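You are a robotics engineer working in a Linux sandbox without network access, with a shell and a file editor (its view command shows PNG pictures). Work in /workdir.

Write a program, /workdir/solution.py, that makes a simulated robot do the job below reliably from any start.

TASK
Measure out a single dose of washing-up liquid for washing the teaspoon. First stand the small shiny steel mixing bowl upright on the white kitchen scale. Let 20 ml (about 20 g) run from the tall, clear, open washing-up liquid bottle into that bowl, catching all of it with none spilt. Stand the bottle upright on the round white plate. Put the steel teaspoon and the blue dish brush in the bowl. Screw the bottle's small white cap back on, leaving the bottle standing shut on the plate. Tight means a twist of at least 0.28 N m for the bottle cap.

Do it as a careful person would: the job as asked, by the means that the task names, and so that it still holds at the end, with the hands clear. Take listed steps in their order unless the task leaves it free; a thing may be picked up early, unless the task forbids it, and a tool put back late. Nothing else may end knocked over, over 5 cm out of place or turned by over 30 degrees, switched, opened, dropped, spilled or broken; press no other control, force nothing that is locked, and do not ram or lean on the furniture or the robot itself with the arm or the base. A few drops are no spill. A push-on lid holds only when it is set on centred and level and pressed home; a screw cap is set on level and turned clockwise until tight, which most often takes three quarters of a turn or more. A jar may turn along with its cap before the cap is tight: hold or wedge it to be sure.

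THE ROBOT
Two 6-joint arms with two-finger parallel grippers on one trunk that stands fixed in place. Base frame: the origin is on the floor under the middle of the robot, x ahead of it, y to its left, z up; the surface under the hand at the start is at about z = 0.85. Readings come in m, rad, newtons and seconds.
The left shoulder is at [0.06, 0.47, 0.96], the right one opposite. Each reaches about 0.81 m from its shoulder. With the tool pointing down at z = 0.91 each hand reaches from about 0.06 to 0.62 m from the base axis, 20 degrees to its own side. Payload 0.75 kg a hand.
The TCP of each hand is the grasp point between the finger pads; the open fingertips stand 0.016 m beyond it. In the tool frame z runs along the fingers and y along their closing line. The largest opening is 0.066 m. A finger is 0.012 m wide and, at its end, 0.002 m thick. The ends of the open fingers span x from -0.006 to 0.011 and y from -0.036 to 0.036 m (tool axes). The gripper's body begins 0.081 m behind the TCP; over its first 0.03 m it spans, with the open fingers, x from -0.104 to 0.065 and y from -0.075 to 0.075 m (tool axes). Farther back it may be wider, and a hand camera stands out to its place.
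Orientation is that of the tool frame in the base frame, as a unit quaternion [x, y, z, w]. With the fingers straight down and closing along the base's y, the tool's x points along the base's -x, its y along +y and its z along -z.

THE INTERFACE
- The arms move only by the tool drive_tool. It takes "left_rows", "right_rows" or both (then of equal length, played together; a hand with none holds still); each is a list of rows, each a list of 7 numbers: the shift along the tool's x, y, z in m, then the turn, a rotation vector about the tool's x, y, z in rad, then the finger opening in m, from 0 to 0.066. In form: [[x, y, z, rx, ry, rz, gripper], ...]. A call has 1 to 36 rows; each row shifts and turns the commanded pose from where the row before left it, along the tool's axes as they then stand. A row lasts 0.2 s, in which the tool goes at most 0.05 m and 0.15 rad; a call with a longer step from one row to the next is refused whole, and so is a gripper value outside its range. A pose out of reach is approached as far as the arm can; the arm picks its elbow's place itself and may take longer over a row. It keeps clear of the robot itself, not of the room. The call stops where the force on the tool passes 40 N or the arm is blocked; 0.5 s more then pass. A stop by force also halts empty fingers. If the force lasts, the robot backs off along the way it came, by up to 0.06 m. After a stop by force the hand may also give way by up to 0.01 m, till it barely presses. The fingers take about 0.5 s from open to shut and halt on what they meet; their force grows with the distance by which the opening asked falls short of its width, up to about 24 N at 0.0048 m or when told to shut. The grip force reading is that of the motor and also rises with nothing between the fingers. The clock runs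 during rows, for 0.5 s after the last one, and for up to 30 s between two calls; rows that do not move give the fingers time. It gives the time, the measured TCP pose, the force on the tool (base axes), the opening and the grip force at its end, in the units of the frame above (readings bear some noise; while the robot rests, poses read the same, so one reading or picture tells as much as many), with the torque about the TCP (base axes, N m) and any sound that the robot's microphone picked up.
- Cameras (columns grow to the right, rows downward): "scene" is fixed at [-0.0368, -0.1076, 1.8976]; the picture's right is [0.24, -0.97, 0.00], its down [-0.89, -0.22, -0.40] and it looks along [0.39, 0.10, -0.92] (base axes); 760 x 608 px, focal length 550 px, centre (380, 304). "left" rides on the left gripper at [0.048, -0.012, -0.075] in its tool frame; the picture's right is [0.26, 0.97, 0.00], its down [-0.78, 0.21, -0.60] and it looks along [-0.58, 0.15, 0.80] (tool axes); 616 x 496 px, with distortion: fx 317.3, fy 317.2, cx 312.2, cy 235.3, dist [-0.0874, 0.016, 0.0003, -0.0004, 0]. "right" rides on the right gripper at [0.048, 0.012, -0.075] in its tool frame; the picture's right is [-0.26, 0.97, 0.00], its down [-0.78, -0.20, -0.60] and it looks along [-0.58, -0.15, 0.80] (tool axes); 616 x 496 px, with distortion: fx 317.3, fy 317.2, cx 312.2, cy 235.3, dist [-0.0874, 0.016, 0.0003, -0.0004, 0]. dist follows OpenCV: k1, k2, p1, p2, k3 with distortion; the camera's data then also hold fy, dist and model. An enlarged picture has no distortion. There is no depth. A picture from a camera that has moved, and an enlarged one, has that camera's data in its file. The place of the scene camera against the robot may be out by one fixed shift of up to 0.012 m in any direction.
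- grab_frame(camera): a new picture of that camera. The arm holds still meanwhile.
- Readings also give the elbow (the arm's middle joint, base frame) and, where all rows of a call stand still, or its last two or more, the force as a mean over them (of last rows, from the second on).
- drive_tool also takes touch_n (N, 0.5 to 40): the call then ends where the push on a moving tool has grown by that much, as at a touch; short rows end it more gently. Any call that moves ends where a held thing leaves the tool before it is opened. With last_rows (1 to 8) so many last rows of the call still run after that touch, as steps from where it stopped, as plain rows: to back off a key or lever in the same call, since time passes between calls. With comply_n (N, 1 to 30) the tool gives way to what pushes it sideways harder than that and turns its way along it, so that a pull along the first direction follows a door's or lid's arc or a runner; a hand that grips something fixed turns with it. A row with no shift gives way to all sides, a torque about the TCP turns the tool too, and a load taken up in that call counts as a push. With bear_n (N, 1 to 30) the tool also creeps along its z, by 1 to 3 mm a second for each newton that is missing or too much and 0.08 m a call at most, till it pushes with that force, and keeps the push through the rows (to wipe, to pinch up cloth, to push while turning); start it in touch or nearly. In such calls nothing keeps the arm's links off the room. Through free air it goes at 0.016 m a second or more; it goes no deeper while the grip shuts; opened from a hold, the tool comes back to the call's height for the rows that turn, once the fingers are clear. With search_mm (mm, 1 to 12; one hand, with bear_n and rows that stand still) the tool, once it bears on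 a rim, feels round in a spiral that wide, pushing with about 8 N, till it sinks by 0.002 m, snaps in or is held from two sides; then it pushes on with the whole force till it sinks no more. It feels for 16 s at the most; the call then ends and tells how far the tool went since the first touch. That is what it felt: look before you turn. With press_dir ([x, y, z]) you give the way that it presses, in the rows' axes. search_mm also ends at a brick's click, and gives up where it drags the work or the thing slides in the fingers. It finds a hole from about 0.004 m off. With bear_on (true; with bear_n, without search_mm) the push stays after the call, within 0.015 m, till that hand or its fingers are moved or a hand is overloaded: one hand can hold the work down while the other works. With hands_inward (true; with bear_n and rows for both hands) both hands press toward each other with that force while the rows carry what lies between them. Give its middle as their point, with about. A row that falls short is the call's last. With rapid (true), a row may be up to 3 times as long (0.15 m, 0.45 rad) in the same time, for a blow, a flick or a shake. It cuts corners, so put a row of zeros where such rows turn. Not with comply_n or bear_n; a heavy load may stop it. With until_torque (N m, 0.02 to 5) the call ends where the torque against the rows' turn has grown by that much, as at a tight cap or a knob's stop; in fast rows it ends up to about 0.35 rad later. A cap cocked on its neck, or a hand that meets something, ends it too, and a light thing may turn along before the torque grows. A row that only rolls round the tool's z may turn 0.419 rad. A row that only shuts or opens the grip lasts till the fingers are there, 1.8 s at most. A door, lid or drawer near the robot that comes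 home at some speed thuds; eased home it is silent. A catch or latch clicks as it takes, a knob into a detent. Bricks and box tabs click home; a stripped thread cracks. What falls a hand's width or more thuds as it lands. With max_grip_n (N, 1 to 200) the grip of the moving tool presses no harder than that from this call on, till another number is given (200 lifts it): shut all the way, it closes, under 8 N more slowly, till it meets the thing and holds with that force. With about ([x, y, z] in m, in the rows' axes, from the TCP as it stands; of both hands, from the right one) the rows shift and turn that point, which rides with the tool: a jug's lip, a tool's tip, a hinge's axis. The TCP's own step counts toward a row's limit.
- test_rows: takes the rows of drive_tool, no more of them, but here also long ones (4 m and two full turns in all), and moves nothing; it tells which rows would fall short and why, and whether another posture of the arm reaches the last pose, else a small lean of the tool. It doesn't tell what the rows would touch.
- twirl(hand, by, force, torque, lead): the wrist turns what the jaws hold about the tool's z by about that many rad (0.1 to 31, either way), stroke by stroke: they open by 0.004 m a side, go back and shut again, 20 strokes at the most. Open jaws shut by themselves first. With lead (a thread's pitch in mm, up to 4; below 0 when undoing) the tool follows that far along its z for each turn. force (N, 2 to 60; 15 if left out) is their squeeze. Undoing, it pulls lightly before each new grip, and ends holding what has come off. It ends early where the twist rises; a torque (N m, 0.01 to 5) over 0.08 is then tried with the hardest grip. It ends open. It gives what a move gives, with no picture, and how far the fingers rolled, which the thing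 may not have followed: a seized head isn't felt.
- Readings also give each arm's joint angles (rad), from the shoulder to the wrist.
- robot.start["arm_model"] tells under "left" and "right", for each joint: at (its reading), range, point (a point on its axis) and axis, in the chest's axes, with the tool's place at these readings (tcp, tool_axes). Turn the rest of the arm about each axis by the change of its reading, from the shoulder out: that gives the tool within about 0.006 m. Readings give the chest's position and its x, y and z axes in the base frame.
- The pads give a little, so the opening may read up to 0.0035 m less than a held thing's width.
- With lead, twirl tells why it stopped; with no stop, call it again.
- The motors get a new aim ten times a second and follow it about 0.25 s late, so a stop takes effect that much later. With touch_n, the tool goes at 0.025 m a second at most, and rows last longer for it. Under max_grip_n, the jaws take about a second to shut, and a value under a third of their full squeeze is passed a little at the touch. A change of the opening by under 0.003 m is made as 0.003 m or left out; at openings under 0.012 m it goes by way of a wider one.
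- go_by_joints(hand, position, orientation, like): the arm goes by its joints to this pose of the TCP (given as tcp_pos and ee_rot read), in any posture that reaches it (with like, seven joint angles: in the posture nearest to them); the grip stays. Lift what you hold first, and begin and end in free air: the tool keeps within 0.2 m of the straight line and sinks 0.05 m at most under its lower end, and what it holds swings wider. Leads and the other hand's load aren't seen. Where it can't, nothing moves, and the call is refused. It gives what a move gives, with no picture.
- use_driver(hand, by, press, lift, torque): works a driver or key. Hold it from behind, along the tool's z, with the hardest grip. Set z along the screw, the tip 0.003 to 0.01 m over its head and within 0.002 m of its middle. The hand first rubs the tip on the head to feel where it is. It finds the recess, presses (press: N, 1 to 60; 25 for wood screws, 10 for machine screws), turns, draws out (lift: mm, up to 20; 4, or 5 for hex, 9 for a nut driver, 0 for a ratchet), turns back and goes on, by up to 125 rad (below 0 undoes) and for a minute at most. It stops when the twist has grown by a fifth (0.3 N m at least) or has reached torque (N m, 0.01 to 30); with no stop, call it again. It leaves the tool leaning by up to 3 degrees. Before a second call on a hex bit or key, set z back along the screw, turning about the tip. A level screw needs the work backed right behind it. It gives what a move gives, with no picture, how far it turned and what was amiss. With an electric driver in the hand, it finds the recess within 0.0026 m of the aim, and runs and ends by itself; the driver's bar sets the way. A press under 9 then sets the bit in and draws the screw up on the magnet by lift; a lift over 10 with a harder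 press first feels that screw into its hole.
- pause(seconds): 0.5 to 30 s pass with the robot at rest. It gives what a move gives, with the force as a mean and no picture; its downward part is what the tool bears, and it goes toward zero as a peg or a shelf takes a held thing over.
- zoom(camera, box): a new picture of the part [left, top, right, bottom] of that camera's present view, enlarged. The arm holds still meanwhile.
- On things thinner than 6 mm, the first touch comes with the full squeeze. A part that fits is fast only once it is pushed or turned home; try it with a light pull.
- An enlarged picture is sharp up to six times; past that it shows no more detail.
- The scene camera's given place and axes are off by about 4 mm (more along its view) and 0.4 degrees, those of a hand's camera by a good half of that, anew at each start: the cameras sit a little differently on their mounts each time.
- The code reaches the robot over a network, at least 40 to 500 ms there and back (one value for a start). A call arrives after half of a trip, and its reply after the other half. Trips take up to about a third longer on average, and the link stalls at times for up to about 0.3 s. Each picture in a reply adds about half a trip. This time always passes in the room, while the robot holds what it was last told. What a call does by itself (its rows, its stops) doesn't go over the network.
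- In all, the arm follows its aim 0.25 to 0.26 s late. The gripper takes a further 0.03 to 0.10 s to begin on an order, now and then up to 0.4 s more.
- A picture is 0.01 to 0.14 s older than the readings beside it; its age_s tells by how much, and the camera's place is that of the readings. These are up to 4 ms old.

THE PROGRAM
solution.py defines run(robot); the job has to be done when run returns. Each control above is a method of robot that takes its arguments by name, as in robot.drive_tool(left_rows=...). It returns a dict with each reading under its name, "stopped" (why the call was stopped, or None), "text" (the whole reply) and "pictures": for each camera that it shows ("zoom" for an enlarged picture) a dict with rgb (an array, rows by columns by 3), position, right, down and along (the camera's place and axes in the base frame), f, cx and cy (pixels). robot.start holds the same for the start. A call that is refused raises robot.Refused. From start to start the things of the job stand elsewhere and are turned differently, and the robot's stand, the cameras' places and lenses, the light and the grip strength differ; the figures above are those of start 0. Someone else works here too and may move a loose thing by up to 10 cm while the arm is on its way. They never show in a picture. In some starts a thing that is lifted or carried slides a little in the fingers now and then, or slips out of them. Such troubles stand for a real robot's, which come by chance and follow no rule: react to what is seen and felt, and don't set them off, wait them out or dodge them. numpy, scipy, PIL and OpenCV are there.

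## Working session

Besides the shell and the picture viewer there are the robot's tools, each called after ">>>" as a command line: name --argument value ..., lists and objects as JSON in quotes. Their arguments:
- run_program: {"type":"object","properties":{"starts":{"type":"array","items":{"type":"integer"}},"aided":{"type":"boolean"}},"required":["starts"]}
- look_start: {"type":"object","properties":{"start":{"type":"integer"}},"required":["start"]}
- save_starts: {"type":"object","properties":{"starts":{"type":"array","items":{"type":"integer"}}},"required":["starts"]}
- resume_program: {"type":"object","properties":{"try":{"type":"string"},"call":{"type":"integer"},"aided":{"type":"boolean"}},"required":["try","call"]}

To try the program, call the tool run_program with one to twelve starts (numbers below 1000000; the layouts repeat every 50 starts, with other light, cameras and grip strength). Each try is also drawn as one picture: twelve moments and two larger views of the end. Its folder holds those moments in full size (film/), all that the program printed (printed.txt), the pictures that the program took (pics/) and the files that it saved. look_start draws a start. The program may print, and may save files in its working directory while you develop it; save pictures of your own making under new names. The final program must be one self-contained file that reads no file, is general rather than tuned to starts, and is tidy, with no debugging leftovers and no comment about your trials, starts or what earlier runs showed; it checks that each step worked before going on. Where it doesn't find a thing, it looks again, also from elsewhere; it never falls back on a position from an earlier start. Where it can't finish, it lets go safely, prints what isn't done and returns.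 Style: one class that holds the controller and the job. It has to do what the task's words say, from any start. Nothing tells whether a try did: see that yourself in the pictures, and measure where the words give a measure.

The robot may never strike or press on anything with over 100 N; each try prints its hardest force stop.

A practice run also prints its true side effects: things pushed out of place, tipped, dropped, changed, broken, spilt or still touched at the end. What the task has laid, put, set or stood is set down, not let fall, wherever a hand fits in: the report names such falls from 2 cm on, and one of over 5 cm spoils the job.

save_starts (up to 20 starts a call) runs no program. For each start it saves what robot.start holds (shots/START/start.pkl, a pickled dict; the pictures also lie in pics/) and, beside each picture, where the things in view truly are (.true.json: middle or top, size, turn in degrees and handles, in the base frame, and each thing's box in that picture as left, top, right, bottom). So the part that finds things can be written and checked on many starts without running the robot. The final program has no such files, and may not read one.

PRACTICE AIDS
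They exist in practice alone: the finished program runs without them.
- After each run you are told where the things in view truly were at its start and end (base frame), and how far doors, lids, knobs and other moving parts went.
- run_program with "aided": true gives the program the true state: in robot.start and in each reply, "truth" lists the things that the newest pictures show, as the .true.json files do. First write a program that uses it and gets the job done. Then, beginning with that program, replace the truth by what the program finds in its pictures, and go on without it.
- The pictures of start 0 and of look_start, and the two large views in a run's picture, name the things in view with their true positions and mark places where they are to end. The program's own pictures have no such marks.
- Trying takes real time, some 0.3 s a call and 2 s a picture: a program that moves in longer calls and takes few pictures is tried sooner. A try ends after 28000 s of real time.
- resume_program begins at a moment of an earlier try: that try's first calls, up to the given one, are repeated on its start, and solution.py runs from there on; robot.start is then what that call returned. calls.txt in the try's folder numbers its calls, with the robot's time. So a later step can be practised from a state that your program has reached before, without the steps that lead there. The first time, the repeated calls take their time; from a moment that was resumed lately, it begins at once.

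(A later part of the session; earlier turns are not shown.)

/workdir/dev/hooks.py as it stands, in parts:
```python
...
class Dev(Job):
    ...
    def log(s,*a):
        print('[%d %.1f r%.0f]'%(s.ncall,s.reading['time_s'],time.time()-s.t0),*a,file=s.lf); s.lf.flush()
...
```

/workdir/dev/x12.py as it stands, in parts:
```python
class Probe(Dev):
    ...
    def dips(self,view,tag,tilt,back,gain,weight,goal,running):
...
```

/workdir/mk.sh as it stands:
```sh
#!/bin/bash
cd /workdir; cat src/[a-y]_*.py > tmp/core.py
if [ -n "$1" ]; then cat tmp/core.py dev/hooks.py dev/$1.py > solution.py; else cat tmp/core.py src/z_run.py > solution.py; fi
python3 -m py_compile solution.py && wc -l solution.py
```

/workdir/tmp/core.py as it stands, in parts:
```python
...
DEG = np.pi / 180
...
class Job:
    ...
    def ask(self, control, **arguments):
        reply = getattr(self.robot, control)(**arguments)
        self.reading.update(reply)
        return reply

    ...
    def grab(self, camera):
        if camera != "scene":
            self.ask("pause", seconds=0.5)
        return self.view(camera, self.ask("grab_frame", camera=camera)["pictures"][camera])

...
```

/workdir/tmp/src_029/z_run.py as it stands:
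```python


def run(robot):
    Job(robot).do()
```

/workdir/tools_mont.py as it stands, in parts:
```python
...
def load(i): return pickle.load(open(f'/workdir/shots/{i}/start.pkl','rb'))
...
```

>>> run_program --starts '[128,102,132,27,22,35,105,30,107,138]' --aided true

```text
start 128: the program ran to its end; ended at 604 s after 361 calls; force stops 0; side effects: none; picture: runs/036_start128/film.png
truly, at the start (base frame, m): steel mixing bowl middle [0.51, 0.38, 0.9], turned -90.0 degrees; kitchen scale pan top [0.568, 0.17, 0.868], turned -90.0 degrees; washing-up liquid bottle middle [0.559, 0.023, 0.997], turned 129.0 degrees; side plate middle [0.389, -0.246, 0.86], turned -153.0 degrees; teaspoon middle [0.358, 0.054, 0.857], turned -68.0 degrees; dish brush middle [0.334, 0.266, 0.87], turned 107.0 degrees; wire brush middle [0.595, 0.519, 0.87], turned -86.0 degrees; faceted glass middle [0.62, -0.51, 0.895], turned -90.0 degrees
truly, at the end (base frame, m): steel mixing bowl middle [0.572, 0.198, 0.918], turned -83.0 degrees; kitchen scale pan top [0.568, 0.17, 0.868], turned -90.0 degrees; washing-up liquid bottle middle [0.393, -0.25, 1.003], turned -64.0 degrees; side plate middle [0.389, -0.246, 0.86], turned -153.0 degrees; teaspoon middle [0.358, 0.054, 0.857], turned -68.0 degrees; dish brush middle [0.334, 0.266, 0.87], turned 107.0 degrees
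truly, parts that move: kitchen scale tare button slides from 0 (shut) to 2 (open) mm: -0 at the start, -0 to -0 on the way, -0 at the end; left hot plate heat dial turns from 210 (shut) to 0 (open) degrees: 210 at the start, 210 to 210 on the way, 210 at the end; right hot plate heat dial turns from 210 (shut) to 0 (open) degrees: 210 at the start, 210 to 210 on the way, 210 at the end; timer dial turns from 0 (shut) to 355 (open) degrees: 0 at the start, 0 to 0 on the way, 0 at the end
g 239

start 102: the program ran to its end; ended at 585 s after 342 calls; force stops 0; side effects: none; picture: runs/036_start102/film.png
truly, at the start (base frame, m): steel mixing bowl middle [0.51, 0.38, 0.9], turned -90.0 degrees; kitchen scale pan top [0.568, 0.17, 0.868], turned -90.0 degrees; washing-up liquid bottle middle [0.524, 0.007, 0.997], turned -135.0 degrees; side plate middle [0.403, -0.196, 0.86], turned 19.0 degrees; teaspoon middle [0.337, 0.093, 0.857], turned -48.0 degrees; dish brush middle [0.35, 0.33, 0.87], turned -90.0 degrees; wire brush middle [0.595, 0.519, 0.87], turned -86.0 degrees; faceted glass middle [0.62, -0.51, 0.895], turned -90.0 degrees
truly, at the end (base frame, m): steel mixing bowl middle [0.574, 0.181, 0.918], turned -83.0 degrees; kitchen scale pan top [0.568, 0.17, 0.868], turned -90.0 degrees; washing-up liquid bottle middle [0.369, -0.224, 1.003], turned 127.0 degrees; side plate middle [0.368, -0.224, 0.86], turned 19.0 degrees; teaspoon middle [0.337, 0.093, 0.857], turned -48.0 degrees; dish brush middle [0.35, 0.33, 0.87], turned -90.0 degrees
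truly, parts that move: kitchen scale tare button slides from 0 (shut) to 2 (open) mm: -0 at the start, -0 to -0 on the way, -0 at the end; left hot plate heat dial turns from 210 (shut) to 0 (open) degrees: 210 at the start, 210 to 210 on the way, 210 at the end; right hot plate heat dial turns from 210 (shut) to 0 (open) degrees: 210 at the start, 210 to 210 on the way, 210 at the end; timer dial turns from 0 (shut) to 355 (open) degrees: 0 at the start, 0 to 0 on the way, 0 at the end
g 231

start 132: the program ran to its end; ended at 455 s after 340 calls; force stops 0; side effects: none; picture: runs/036_start132/film.png
truly, at the start (base frame, m): steel mixing bowl middle [0.46, 0.33, 0.9], turned -90.0 degrees; kitchen scale pan top [0.518, 0.12, 0.868], turned -90.0 degrees; washing-up liquid bottle middle [0.52, -0.063, 0.997], turned -65.0 degrees; side plate middle [0.355, -0.265, 0.86], turned -165.0 degrees; teaspoon middle [0.294, -0.022, 0.857], turned -68.0 degrees; dish brush middle [0.3, 0.28, 0.87], turned -90.0 degrees; wire brush middle [0.545, 0.469, 0.87], turned -86.0 degrees; faceted glass middle [0.57, -0.56, 0.895], turned -90.0 degrees; faceted glass middle [0.58, -0.68, 0.895], turned -90.0 degrees
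truly, at the end (base frame, m): steel mixing bowl middle [0.52, 0.121, 0.918], turned -90.0 degrees; kitchen scale pan top [0.518, 0.12, 0.868], turned -90.0 degrees; washing-up liquid bottle middle [0.353, -0.265, 1.003], turned -69.0 degrees; side plate middle [0.355, -0.265, 0.86], turned -165.0 degrees; teaspoon middle [0.294, -0.022, 0.857], turned -68.0 degrees; dish brush middle [0.3, 0.28, 0.87], turned -90.0 degrees
truly, parts that move: kitchen scale tare button slides from 0 (shut) to 2 (open) mm: -0 at the start, -0 to -0 on the way, -0 at the end; left hot plate heat dial turns from 210 (shut) to 0 (open) degrees: 210 at the start, 210 to 210 on the way, 210 at the end; timer dial turns from 0 (shut) to 355 (open) degrees: 0 at the start, 0 to 0 on the way, 0 at the end; right hot plate heat dial turns from 210 (shut) to 0 (open) degrees: 210 at the start, 210 to 210 on the way, 210 at the end
g 232

start 27: the program ran to its end; ended at 439 s after 320 calls; force stops 0; side effects: plate was pushed out of place; picture: runs/036_start27/film.png
truly, at the start (base frame, m): steel mixing bowl middle [0.56, 0.33, 0.9], turned -90.0 degrees; kitchen scale pan top [0.618, 0.12, 0.868], turned -90.0 degrees; washing-up liquid bottle middle [0.603, -0.029, 0.997], turned -178.0 degrees; side plate middle [0.526, -0.325, 0.86], turned -88.0 degrees; teaspoon middle [0.383, -0.075, 0.857], turned -73.0 degrees; dish brush middle [0.368, 0.285, 0.87], turned -90.0 degrees
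truly, at the end (base frame, m): steel mixing bowl middle [0.622, 0.124, 0.918], turned -86.0 degrees; kitchen scale pan top [0.618, 0.12, 0.868], turned -90.0 degrees; washing-up liquid bottle middle [0.395, -0.258, 1.003], turned 121.0 degrees; side plate middle [0.394, -0.259, 0.86], turned -94.0 degrees; teaspoon middle [0.383, -0.075, 0.857], turned -73.0 degrees; dish brush middle [0.368, 0.285, 0.87], turned -90.0 degrees
truly, parts that move: kitchen scale tare button slides from 0 (shut) to 2 (open) mm: -0 at the start, -0 to -0 on the way, -0 at the end; left hot plate heat dial turns from 210 (shut) to 0 (open) degrees: 210 at the start, 210 to 210 on the way, 210 at the end; right hot plate heat dial turns from 210 (shut) to 0 (open) degrees: 210 at the start, 210 to 210 on the way, 210 at the end; timer dial turns from 0 (shut) to 355 (open) degrees: 0 at the start, 0 to 0 on the way, 0 at the end
g 232

start 22: the program ran to its end; ended at 469 s after 348 calls; force stops 0; side effects: none; picture: runs/036_start22/film.png
truly, at the start (base frame, m): steel mixing bowl middle [0.56, 0.33, 0.9], turned -90.0 degrees; kitchen scale pan top [0.618, 0.12, 0.868], turned -90.0 degrees; washing-up liquid bottle middle [0.464, -0.058, 0.997], turned -126.0 degrees; side plate middle [0.423, -0.278, 0.86], turned 91.0 degrees; teaspoon middle [0.372, 0.031, 0.857], turned 79.0 degrees; dish brush middle [0.388, 0.337, 0.87], turned 79.0 degrees
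truly, at the end (base frame, m): steel mixing bowl middle [0.621, 0.121, 0.918], turned -86.0 degrees; kitchen scale pan top [0.618, 0.12, 0.868], turned -90.0 degrees; washing-up liquid bottle middle [0.391, -0.247, 1.003], turned 117.0 degrees; side plate middle [0.389, -0.248, 0.86], turned 80.0 degrees; teaspoon middle [0.372, 0.031, 0.857], turned 79.0 degrees; dish brush middle [0.388, 0.337, 0.87], turned 79.0 degrees
truly, parts that move: kitchen scale tare button slides from 0 (shut) to 2 (open) mm: -0 at the start, -0 to -0 on the way, -0 at the end; left hot plate heat dial turns from 210 (shut) to 0 (open) degrees: 210 at the start, 210 to 210 on the way, 210 at the end; right hot plate heat dial turns from 210 (shut) to 0 (open) degrees: 210 at the start, 210 to 210 on the way, 210 at the end; timer dial turns from 0 (shut) to 355 (open) degrees: 0 at the start, 0 to 0 on the way, 0 at the end
g 232

start 35: the program ran to its end; ended at 599 s after 326 calls; force stops 0; side effects: none; picture: runs/036_start35/film.png
truly, at the start (base frame, m): steel mixing bowl middle [0.46, 0.33, 0.9], turned -90.0 degrees; kitchen scale pan top [0.518, 0.12, 0.868], turned -90.0 degrees; washing-up liquid bottle middle [0.497, -0.043, 0.997], turned -17.0 degrees; side plate middle [0.333, -0.292, 0.86], turned -2.0 degrees; teaspoon middle [0.366, -0.047, 0.857], turned 126.0 degrees; dish brush middle [0.283, 0.278, 0.87], turned 101.0 degrees; wire brush middle [0.545, 0.469, 0.87], turned -86.0 degrees; faceted glass middle [0.57, -0.56, 0.895], turned -90.0 degrees; faceted glass middle [0.58, -0.68, 0.895], turned -90.0 degrees
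truly, at the end (base frame, m): steel mixing bowl middle [0.518, 0.121, 0.918], turned -90.0 degrees; kitchen scale pan top [0.518, 0.12, 0.868], turned -90.0 degrees; washing-up liquid bottle middle [0.329, -0.26, 1.003], turned 109.0 degrees; side plate middle [0.329, -0.26, 0.86], turned -3.0 degrees; teaspoon middle [0.366, -0.047, 0.857], turned 126.0 degrees; dish brush middle [0.283, 0.278, 0.87], turned 101.0 degrees
truly, parts that move: kitchen scale tare button slides from 0 (shut) to 2 (open) mm: -0 at the start, -0 to -0 on the way, -0 at the end; left hot plate heat dial turns from 210 (shut) to 0 (open) degrees: 210 at the start, 210 to 210 on the way, 210 at the end; right hot plate heat dial turns from 210 (shut) to 0 (open) degrees: 210 at the start, 210 to 210 on the way, 210 at the end; timer dial turns from 0 (shut) to 355 (open) degrees: 0 at the start, 0 to 0 on the way, 0 at the end
g 236

start 105: the program ran to its end; ended at 444 s after 321 calls; force stops 0; side effects: none; picture: runs/036_start105/film.png
truly, at the start (base frame, m): steel mixing bowl middle [0.51, 0.33, 0.9], turned -90.0 degrees; kitchen scale pan top [0.568, 0.12, 0.868], turned -90.0 degrees; washing-up liquid bottle middle [0.475, -0.071, 0.997], turned 12.0 degrees; side plate middle [0.377, -0.279, 0.86], turned 95.0 degrees; teaspoon middle [0.365, -0.012, 0.857], turned -109.0 degrees; dish brush middle [0.324, 0.368, 0.87], turned 80.0 degrees; wire brush middle [0.595, 0.469, 0.87], turned -86.0 degrees; faceted glass middle [0.62, -0.56, 0.895], turned -90.0 degrees
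truly, at the end (base frame, m): steel mixing bowl middle [0.571, 0.121, 0.918], turned -87.0 degrees; kitchen scale pan top [0.568, 0.12, 0.868], turned -90.0 degrees; washing-up liquid bottle middle [0.372, -0.25, 1.003], turned 108.0 degrees; side plate middle [0.37, -0.246, 0.86], turned 94.0 degrees; teaspoon middle [0.365, -0.012, 0.857], turned -109.0 degrees; dish brush middle [0.324, 0.368, 0.87], turned 80.0 degrees
truly, parts that move: kitchen scale tare button slides from 0 (shut) to 2 (open) mm: -0 at the start, -0 to -0 on the way, -0 at the end; spray bottle trigger turns from 0 (shut) to 20 (open) degrees: -0 at the start, -0 to -0 on the way, -0 at the end; left hot plate heat dial turns from 210 (shut) to 0 (open) degrees: 210 at the start, 210 to 210 on the way, 210 at the end; right hot plate heat dial turns from 210 (shut) to 0 (open) degrees: 210 at the start, 210 to 210 on the way, 210 at the end; timer dial turns from 0 (shut) to 355 (open) degrees: 0 at the start, 0 to 0 on the way, 0 at the end
g 234

start 30: the program ran to its end; ended at 529 s after 391 calls; force stops 0; side effects: none; picture: runs/036_start30/film.png
truly, at the start (base frame, m): steel mixing bowl middle [0.51, 0.38, 0.9], turned -90.0 degrees; kitchen scale pan top [0.568, 0.17, 0.868], turned -90.0 degrees; washing-up liquid bottle middle [0.562, 0.009, 0.997], turned -107.0 degrees; side plate middle [0.392, -0.187, 0.86], turned -175.0 degrees; teaspoon middle [0.425, 0.022, 0.857], turned -158.0 degrees; dish brush middle [0.356, 0.364, 0.87], turned 85.0 degrees; wire brush middle [0.595, 0.519, 0.87], turned -86.0 degrees; faceted glass middle [0.62, -0.51, 0.895], turned -90.0 degrees
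truly, at the end (base frame, m): steel mixing bowl middle [0.573, 0.18, 0.918], turned -82.0 degrees; kitchen scale pan top [0.568, 0.17, 0.868], turned -90.0 degrees; washing-up liquid bottle middle [0.355, -0.21, 1.003], turned -71.0 degrees; side plate middle [0.355, -0.213, 0.86], turned -169.0 degrees; teaspoon middle [0.425, 0.022, 0.857], turned -158.0 degrees; dish brush middle [0.356, 0.364, 0.87], turned 85.0 degrees
truly, parts that move: kitchen scale tare button slides from 0 (shut) to 2 (open) mm: -0 at the start, -0 to -0 on the way, -0 at the end; left hot plate heat dial turns from 210 (shut) to 0 (open) degrees: 210 at the start, 210 to 210 on the way, 210 at the end; right hot plate heat dial turns from 210 (shut) to 0 (open) degrees: 210 at the start, 210 to 210 on the way, 210 at the end; timer dial turns from 0 (shut) to 355 (open) degrees: 0 at the start, 0 to 0 on the way, 0 at the end
g 227

start 107: the program ran to its end; ended at 528 s after 354 calls; force stops 0; side effects: plate was pushed out of place; picture: runs/036_start107/film.png
truly, at the start (base frame, m): steel mixing bowl middle [0.56, 0.33, 0.9], turned -90.0 degrees; kitchen scale pan top [0.618, 0.12, 0.868], turned -90.0 degrees; washing-up liquid bottle middle [0.395, -0.075, 0.997], turned 31.0 degrees; side plate middle [0.443, -0.331, 0.86], turned -124.0 degrees; teaspoon middle [0.397, 0.08, 0.857], turned 35.0 degrees; dish brush middle [0.4, 0.28, 0.87], turned -90.0 degrees
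truly, at the end (base frame, m): steel mixing bowl middle [0.621, 0.123, 0.918], turned -87.0 degrees; kitchen scale pan top [0.618, 0.12, 0.868], turned -90.0 degrees; washing-up liquid bottle middle [0.396, -0.249, 1.003], turned -65.0 degrees; side plate middle [0.393, -0.251, 0.86], turned -125.0 degrees; teaspoon middle [0.397, 0.08, 0.857], turned 35.0 degrees; dish brush middle [0.4, 0.28, 0.87], turned -90.0 degrees
truly, parts that move: kitchen scale tare button slides from 0 (shut) to 2 (open) mm: -0 at the start, -0 to -0 on the way, -0 at the end; left hot plate heat dial turns from 210 (shut) to 0 (open) degrees: 210 at the start, 210 to 210 on the way, 210 at the end; right hot plate heat dial turns from 210 (shut) to 0 (open) degrees: 210 at the start, 210 to 210 on the way, 210 at the end; timer dial turns from 0 (shut) to 355 (open) degrees: 0 at the start, 0 to 0 on the way, 0 at the end
g 236

start 138: the program ran to its end; ended at 537 s after 379 calls; force stops 0; side effects: plate was pushed out of place; picture: runs/036_start138/film.png
truly, at the start (base frame, m): steel mixing bowl middle [0.51, 0.28, 0.9], turned -90.0 degrees; kitchen scale pan top [0.568, 0.07, 0.868], turned -90.0 degrees; washing-up liquid bottle middle [0.584, -0.162, 0.997], turned 16.0 degrees; side plate middle [0.383, -0.32, 0.86], turned 88.0 degrees; teaspoon middle [0.349, 0.004, 0.857], turned -103.0 degrees; dish brush middle [0.35, 0.23, 0.87], turned -90.0 degrees; wire brush middle [0.595, 0.419, 0.87], turned -86.0 degrees; faceted glass middle [0.62, -0.61, 0.895], turned -90.0 degrees
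truly, at the end (base frame, m): steel mixing bowl middle [0.569, 0.072, 0.918], turned -94.0 degrees; kitchen scale pan top [0.568, 0.07, 0.868], turned -90.0 degrees; washing-up liquid bottle middle [0.357, -0.26, 1.003], turned 108.0 degrees; side plate middle [0.36, -0.259, 0.86], turned 84.0 degrees; teaspoon middle [0.349, 0.004, 0.857], turned -103.0 degrees; dish brush middle [0.35, 0.23, 0.87], turned -90.0 degrees
truly, parts that move: kitchen scale tare button slides from 0 (shut) to 2 (open) mm: -0 at the start, -0 to -0 on the way, -0 at the end; left hot plate heat dial turns from 210 (shut) to 0 (open) degrees: 210 at the start, 210 to 210 on the way, 210 at the end; right hot plate heat dial turns from 210 (shut) to 0 (open) degrees: 210 at the start, 210 to 210 on the way, 210 at the end; timer dial turns from 0 (shut) to 355 (open) degrees: 0 at the start, 0 to 0 on the way, 0 at the end
g 233 stand_bowl@64:the bowl isn't held
```

```bash
cd /workdir; cat > tmp/dips2.py <<'EOF'
import glob,sys,re
from PIL import Image
n=sys.argv[1]
for d in sorted(glob.glob('runs/%s_start*'%n)):
    L=[l.split() for l in open(d+'/log.txt') if ' DIP ' in l]
    print(d[9:],'gap',L[0][-1],L[-1][-1])
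    for tag in 'ABCD':
        R=[l for l in L if l[4]==tag]
        if R: print('  ',tag,' '.join('%.1f/%.1f/%s:%s'%(float(l[5]),float(l[9]),l[11],l[7]) for l in R))
for tag in 'ABCD':
    ds=sorted(glob.glob('runs/%s_start*'%n)); m=Image.new('RGB',(1680,100*len(ds)))
    for j,d in enumerate(ds):
        for i,f in enumerate(sorted(glob.glob(d+'/my_*_%s.png'%tag))[-7:]): m.paste(Image.open(f),(i*240,j*100))
    m.save('tmp/m%s.png'%tag)
EOF
./py tmp/dips2.py 036
```

```text
start102 gap 0.0403 0.0403
   A 100.1/93.1/91:1 100.0/92.7/91:3 100.2/93.1/92:2 100.7/93.7/92:6 100.4/92.6/92:3 100.3/93.5/91:2 100.1/93.2/91:2 99.9/92.3/91:1
   B 98.9/95.0/93:1 99.6/95.6/94:3 99.8/96.1/94:4 99.8/96.4/94:5 99.7/96.0/94:4 99.2/95.1/93:3
   C 95.7/95.5/94:0 96.2/96.5/95:0 96.7/97.0/95:1 96.9/97.0/95:0 97.1/97.3/95:1 97.3/97.3/95:0 97.5/97.6/96:1 97.7/97.6/96:0 97.9/97.9/96:5 98.1/98.1/97:8
start105 gap 0.0395 0.0391
   A 97.3/90.2/91:4 96.6/90.2/91:4 96.7/89.2/91:3 96.9/89.5/91:3 97.0/89.8/91:3 96.5/89.9/91:3
   B 95.5/91.2/93:0 96.7/93.4/94:8 96.2/92.4/94:6 95.7/91.9/93:5 95.0/90.5/92:2
   C 91.5/91.4/92:0 92.0/91.8/93:0 92.5/93.0/94:0 93.0/92.9/94:0 93.5/93.8/95:3 93.7/94.1/95:1 93.9/93.9/95:1 94.1/94.0/95:6 94.3/94.0/95:3 94.5/95.0/96:4
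start107 gap 0.0405 0.0401
   A 98.7/91.6/91:1 98.6/92.1/91:3 98.8/92.2/91:3 99.1/92.6/91:3 99.3/92.7/91:5 98.8/92.4/91:2 98.7/92.3/91:1 98.7/91.8/91:1 98.8/92.2/91:1
   B 97.8/94.4/93:1 98.5/95.0/94:4 98.5/95.7/94:6 98.2/95.8/94:5 97.7/94.7/93:3 97.3/93.8/93:2
   C 93.8/93.8/93:0 94.3/94.3/93:0 94.8/94.6/93:0 95.3/94.9/94:0 95.8/95.5/94:0 96.3/95.6/94:0 96.8/96.7/95:4 97.0/96.6/96:8 97.2/97.7/96:7
start128 gap 0.0392 0.0388
   A 98.7/92.5/91:2 98.4/91.4/91:4 98.4/91.5/91:3 98.7/91.9/92:3 98.9/93.0/92:5 98.1/91.5/91:2 97.8/91.2/91:0 98.4/91.7/91:2
   B 97.4/94.5/94:1 98.1/94.7/94:4 98.2/94.9/95:5 98.0/95.0/94:6 97.4/94.1/94:3 97.0/93.3/94:1
   C 93.5/93.6/94:0 94.0/94.2/95:0 94.5/94.8/95:0 95.0/94.8/95:0 95.5/95.2/96:1 95.7/96.5/96:4 95.8/96.5/96:0 96.0/96.5/96:0 96.2/96.4/97:7 96.5/96.4/97:0 96.7/96.5/97:12
start132 gap 0.0406 0.0405
   A 98.7/92.7/92:6 97.7/91.8/91:5 97.5/91.6/91:2 97.9/91.4/91:2 98.1/92.5/92:3 97.6/91.7/91:2
   B 96.6/93.8/93:0 97.7/94.6/94:5 97.6/94.6/94:9 96.8/94.0/94:4 96.2/92.9/93:2
   C 92.7/93.5/93:0 93.2/93.4/93:0 93.7/93.9/94:0 94.2/94.7/95:1 94.4/94.7/95:0 94.6/94.7/95:0 94.8/95.4/95:2 95.0/95.4/95:0 95.2/95.4/95:0 95.4/95.7/96:8 95.6/95.7/96:0 95.8/96.4/96:6
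start138 gap 0.0404 0.04
   A 98.7/91.8/92:4 98.0/90.5/91:5 97.8/90.9/92:2 98.3/91.7/92:4 98.0/91.2/92:4 97.3/90.3/91:1
   B 96.3/92.4/93:0 97.4/93.3/94:3 97.7/93.4/94:6 97.4/93.7/94:5 97.1/93.2/94:3 96.8/92.6/93:2 96.6/92.6/94:2
   C 93.1/93.2/94:0 93.6/93.6/95:0 94.1/94.5/95:0 94.6/95.2/96:1 94.8/95.2/96:0 95.0/95.9/96:4 95.2/95.9/96:0 95.4/95.8/96:5 95.6/95.8/97:0 95.8/96.4/97:7
start22 gap 0.04 0.0397
   A 97.3/90.4/90:2 97.0/90.1/90:2 97.5/91.7/91:2 98.0/91.2/91:4 98.0/90.8/91:2 98.6/91.6/91:5 97.7/90.2/90:3
   B 96.7/93.3/93:1 97.4/93.9/93:5 97.3/94.0/94:6 97.0/92.5/93:5 96.4/93.1/93:3
   C 92.9/92.8/93:0 93.4/93.0/93:0 93.9/93.7/93:0 94.4/94.1/94:0 94.9/94.9/94:1 95.1/94.8/95:1 95.3/95.0/95:1 95.5/95.0/95:0 95.7/95.0/95:0 95.9/95.2/95:6 96.1/95.2/95:0 96.3/96.4/96:7
start27 gap 0.0405 0.0405
   A 98.7/92.7/92:6 97.7/91.2/91:5 97.5/91.1/90:1 98.3/91.3/91:3 98.2/91.3/91:2 98.1/91.5/91:4
   B 97.1/93.4/93:1 97.8/94.4/94:6 97.5/93.9/93:7 97.0/93.6/93:4 96.3/93.0/92:2
   C 92.8/92.9/92:0 93.3/92.9/92:0 93.8/93.7/93:0 94.3/93.7/93:0 94.8/95.5/94:0 95.3/95.3/95:1 95.5/95.3/95:0 95.8/96.1/95:8 96.0/96.1/95:0 96.2/97.0/96:6
start30 gap 0.0404 0.0403
   A 97.3/91.4/92:2 97.0/90.2/92:5 96.8/90.0/92:3 97.1/90.3/92:3 97.2/91.1/92:3 97.0/90.7/92:2 96.7/89.4/91:2
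   B 95.7/92.3/94:1 96.4/93.8/95:3 96.7/93.5/95:6 96.4/92.5/94:4 96.3/93.1/94:3 96.0/93.0/94:3
   C 92.5/93.1/94:0 93.0/93.5/94:1 93.2/93.5/94:0 93.4/93.9/95:0 93.6/93.9/95:0 93.8/94.1/95:0 94.0/94.6/96:1 94.2/94.9/96:3 94.4/95.0/96:0 94.6/95.0/96:0 94.8/95.0/96:0 95.0/95.9/97:4 95.2/96.2/97:4 95.4/96.3/97:0
start35 gap 0.0403 0.0403
   A 97.3/90.0/91:2 97.0/90.0/91:4 97.0/89.2/91:2 97.5/90.5/92:3 97.8/90.4/92:4 97.5/90.0/91:4 96.7/89.2/91:1
   B 95.7/91.4/93:0 96.9/92.4/94:6 96.6/92.1/94:5 96.5/92.1/93:4 96.2/92.4/93:4 95.6/91.7/93:2
   C 92.1/92.7/94:0 92.6/93.5/94:0 93.1/93.8/95:0 93.6/93.8/95:0 94.1/94.6/96:6 94.3/94.8/96:3 94.5/94.5/96:5 94.7/96.2/97:6
```

View /workdir/tmp/mA.png

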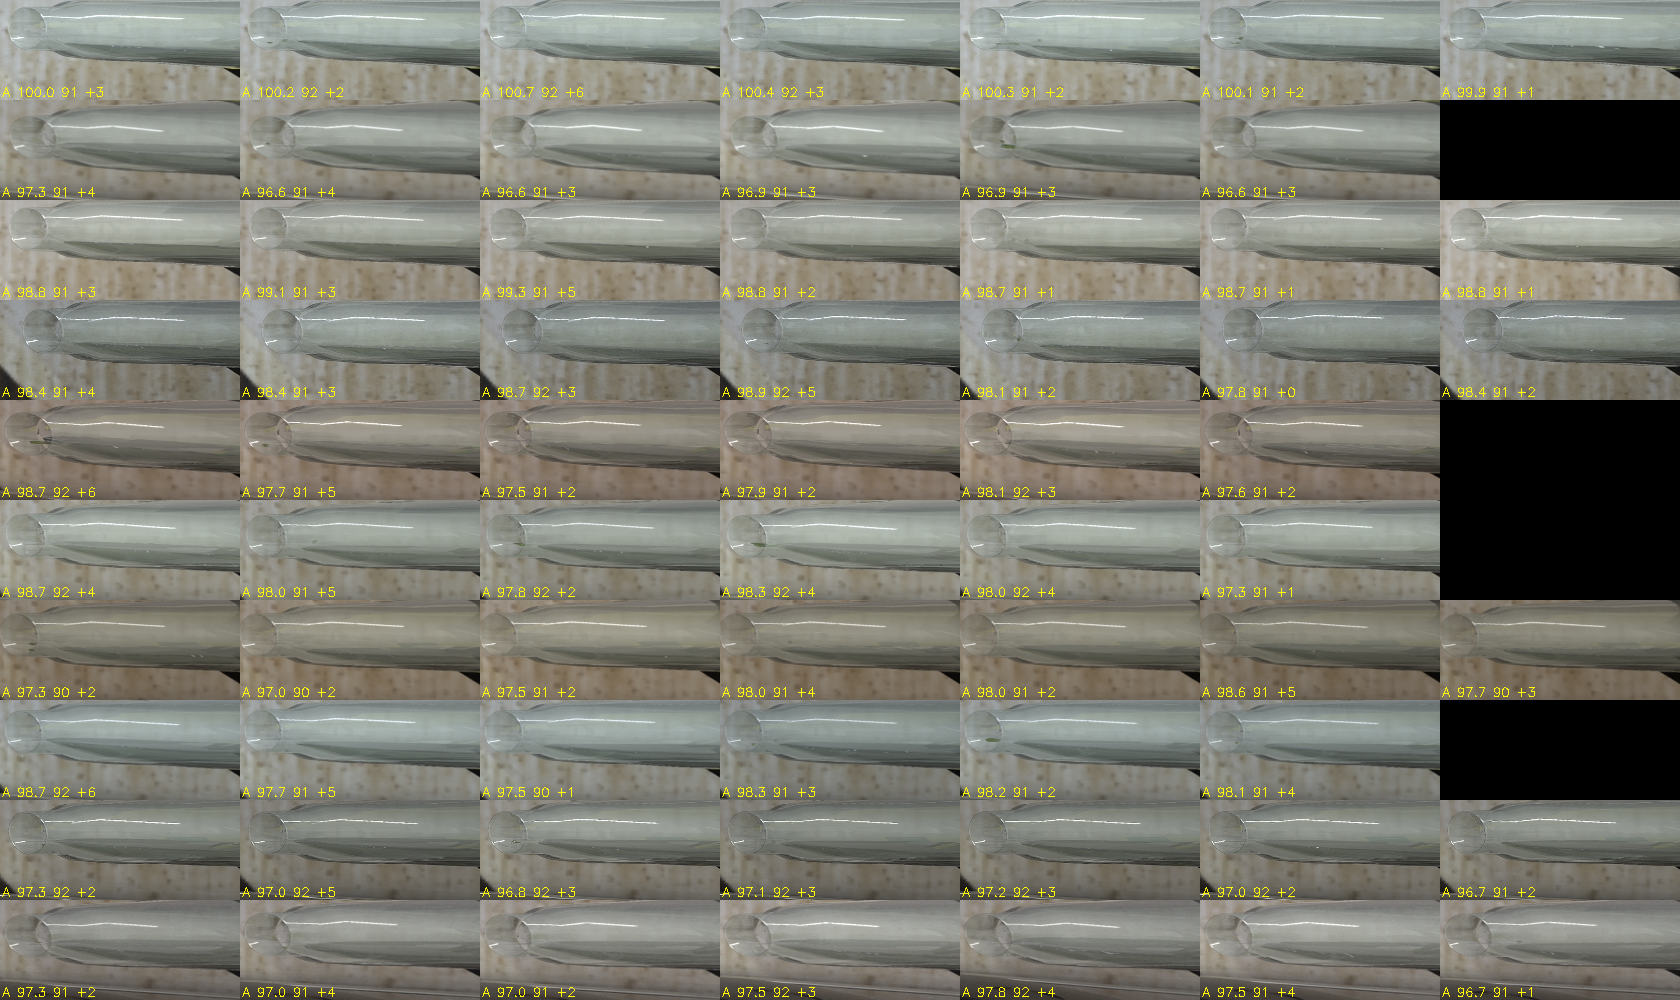

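View /workdir/tmp/mB.png

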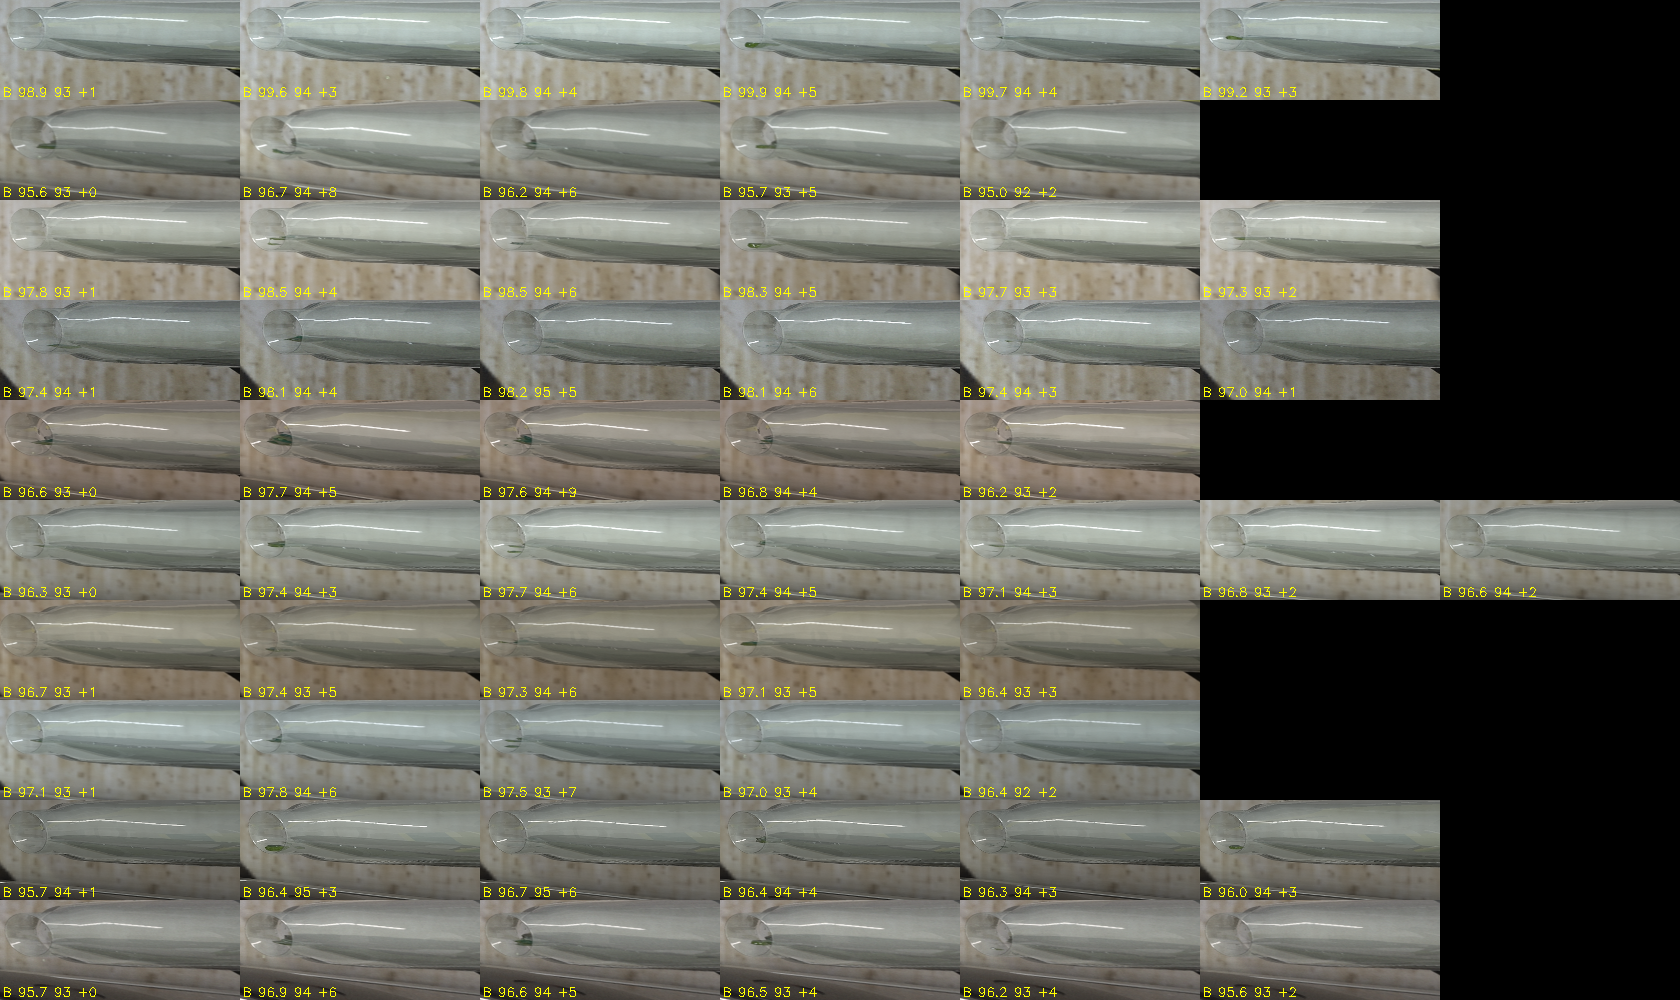

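```bash
cd /workdir && sed '/^def run/,$d' dev/x12.py > dev/x13.py && cat >> dev/x13.py <<'EOF'
def run(robot):
    from PIL import Image
    s=Probe(robot,'029_start128/state_prepare'); s.nstep=1; s.skip=0
    D=pickle.load(open('/workdir/runs/029_start128/v148_left.pkl','rb')); s.held,s.load,s.grip,s.found=D['held'],D['load'],D['grip'],D['found']
    s.in_step['right']=False; s.ask('pause',seconds=0.5); s.level=96.26*DEG; v=s.grab('left'); w=173
    t,w=s.dips(v,'B',94.2*DEG,4,0.5,w,w+20,False)
    Image.fromarray(s.ask('zoom',camera='left',box=[100,200,460,490])['pictures']['zoom']['rgb']).save('endB.png')
    t,w=s.dips(v,'A',t+1.5*DEG,7,0.6,w,w+20,True)
    Image.fromarray(s.ask('zoom',camera='left',box=[100,200,460,490])['pictures']['zoom']['rgb']).save('endA.png')
EOF
./mk.sh x13
```

```text
1838 solution.py
```

>>> resume_program --try "029_start128" --call 180 --aided true

```text
start 128: the program ran to its end; ended at 456 s after 75 calls; force stops 0; side effects: dish soap tipped; dish soap is still touched; picture: runs/037_start128/film.png
truly, at the start (base frame, m): steel mixing bowl middle [0.51, 0.38, 0.9], turned -90.0 degrees; kitchen scale pan top [0.568, 0.17, 0.868], turned -90.0 degrees; washing-up liquid bottle middle [0.559, 0.023, 0.997], turned 129.0 degrees; side plate middle [0.389, -0.246, 0.86], turned -153.0 degrees; teaspoon middle [0.358, 0.054, 0.857], turned -68.0 degrees; dish brush middle [0.334, 0.266, 0.87], turned 107.0 degrees; wire brush middle [0.595, 0.519, 0.87], turned -86.0 degrees; faceted glass middle [0.62, -0.51, 0.895], turned -90.0 degrees
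truly, at the end (base frame, m): steel mixing bowl middle [0.574, 0.196, 0.918], turned -84.0 degrees; washing-up liquid bottle middle [0.608, 0.029, 1.051], turned 15.0 degrees; side plate middle [0.389, -0.246, 0.86], turned -153.0 degrees; teaspoon middle [0.358, 0.054, 0.857], turned -68.0 degrees; dish brush middle [0.334, 0.266, 0.87], turned 107.0 degrees; left hot plate heat dial middle [0.733, -0.055, 0.893], turned to 210.0 degrees (shut 210.0, open 0.0); kitchen scale middle [0.55, 0.17, 0.859], turned -90.0 degrees; kitchen scale tare button middle [0.464, 0.115, 0.869], slid to -0.0 (shut 0.0, open 0.002); darkened flat skewer middle [0.672, -0.189, 0.851], turned -90.0 degrees; darkened flat skewer middle [0.693, -0.183, 0.851], turned -90.0 degrees; darkened flat skewer middle [0.714, -0.177, 0.851], turned -90.0 degrees; hot plate middle [0.875, -0.17, 0.892], turned -90.0 degrees; right hot plate heat dial middle [0.733, -0.285, 0.893], turned to 210.0 degrees (shut 210.0, open 0.0); wire brush middle [0.595, 0.519, 0.87], turned -84.0 degrees; timer dial middle [0.95, 0.14, 0.898], turned to 0.0 degrees (shut 0.0, open 355.0); kitchen timer middle [0.95, 0.14, 0.867], turned -82.0 degrees
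truly, parts that move: left hot plate heat dial turns from 210 (shut) to 0 (open) degrees: 210 at the start, 210 to 210 on the way, 210 at the end; kitchen scale tare button slides from 0 (shut) to 2 (open) mm: -0 at the start, -0 to -0 on the way, -0 at the end; right hot plate heat dial turns from 210 (shut) to 0 (open) degrees: 210 at the start, 210 to 210 on the way, 210 at the end; timer dial turns from 0 (shut) to 355 (open) degrees: 0 at the start, 0 to 0 on the way, 0 at the end
```

```bash
cd /workdir; ./py tmp/dips2.py 037; cat > tmp/v3.py <<'EOF'
import glob,sys
from PIL import Image
d=glob.glob('runs/%s_start*'%sys.argv[1])[0]
fs=sorted(glob.glob(d+'/my_*.png')); m=Image.new('RGB',(1440,150*((len(fs)+3)//4)+480))
for i,f in enumerate(fs): m.paste(Image.open(f).resize((360,150),Image.BICUBIC),(i%4*360,i//4*150))
for i,f in enumerate(sorted(glob.glob(d+'/end*.png'))[::-1]): m.paste(Image.open(f).resize((596,480)),(i*600,m.size[1]-480))
m.save('tmp/m.png')
EOF
./py tmp/v3.py 037
```

```text
start128 gap 0.0378 0.0378
   A 95.0/89.2/91:3 95.3/88.9/91:0 96.7/89.8/93:2 97.2/90.1/93:6 96.8/90.7/94:5 96.2/89.7/93:4
   B 95.4/92.7/95:6 94.6/90.5/93:6 94.3/90.8/93:4 94.0/90.3/93:3 93.5/90.6/93:1
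```

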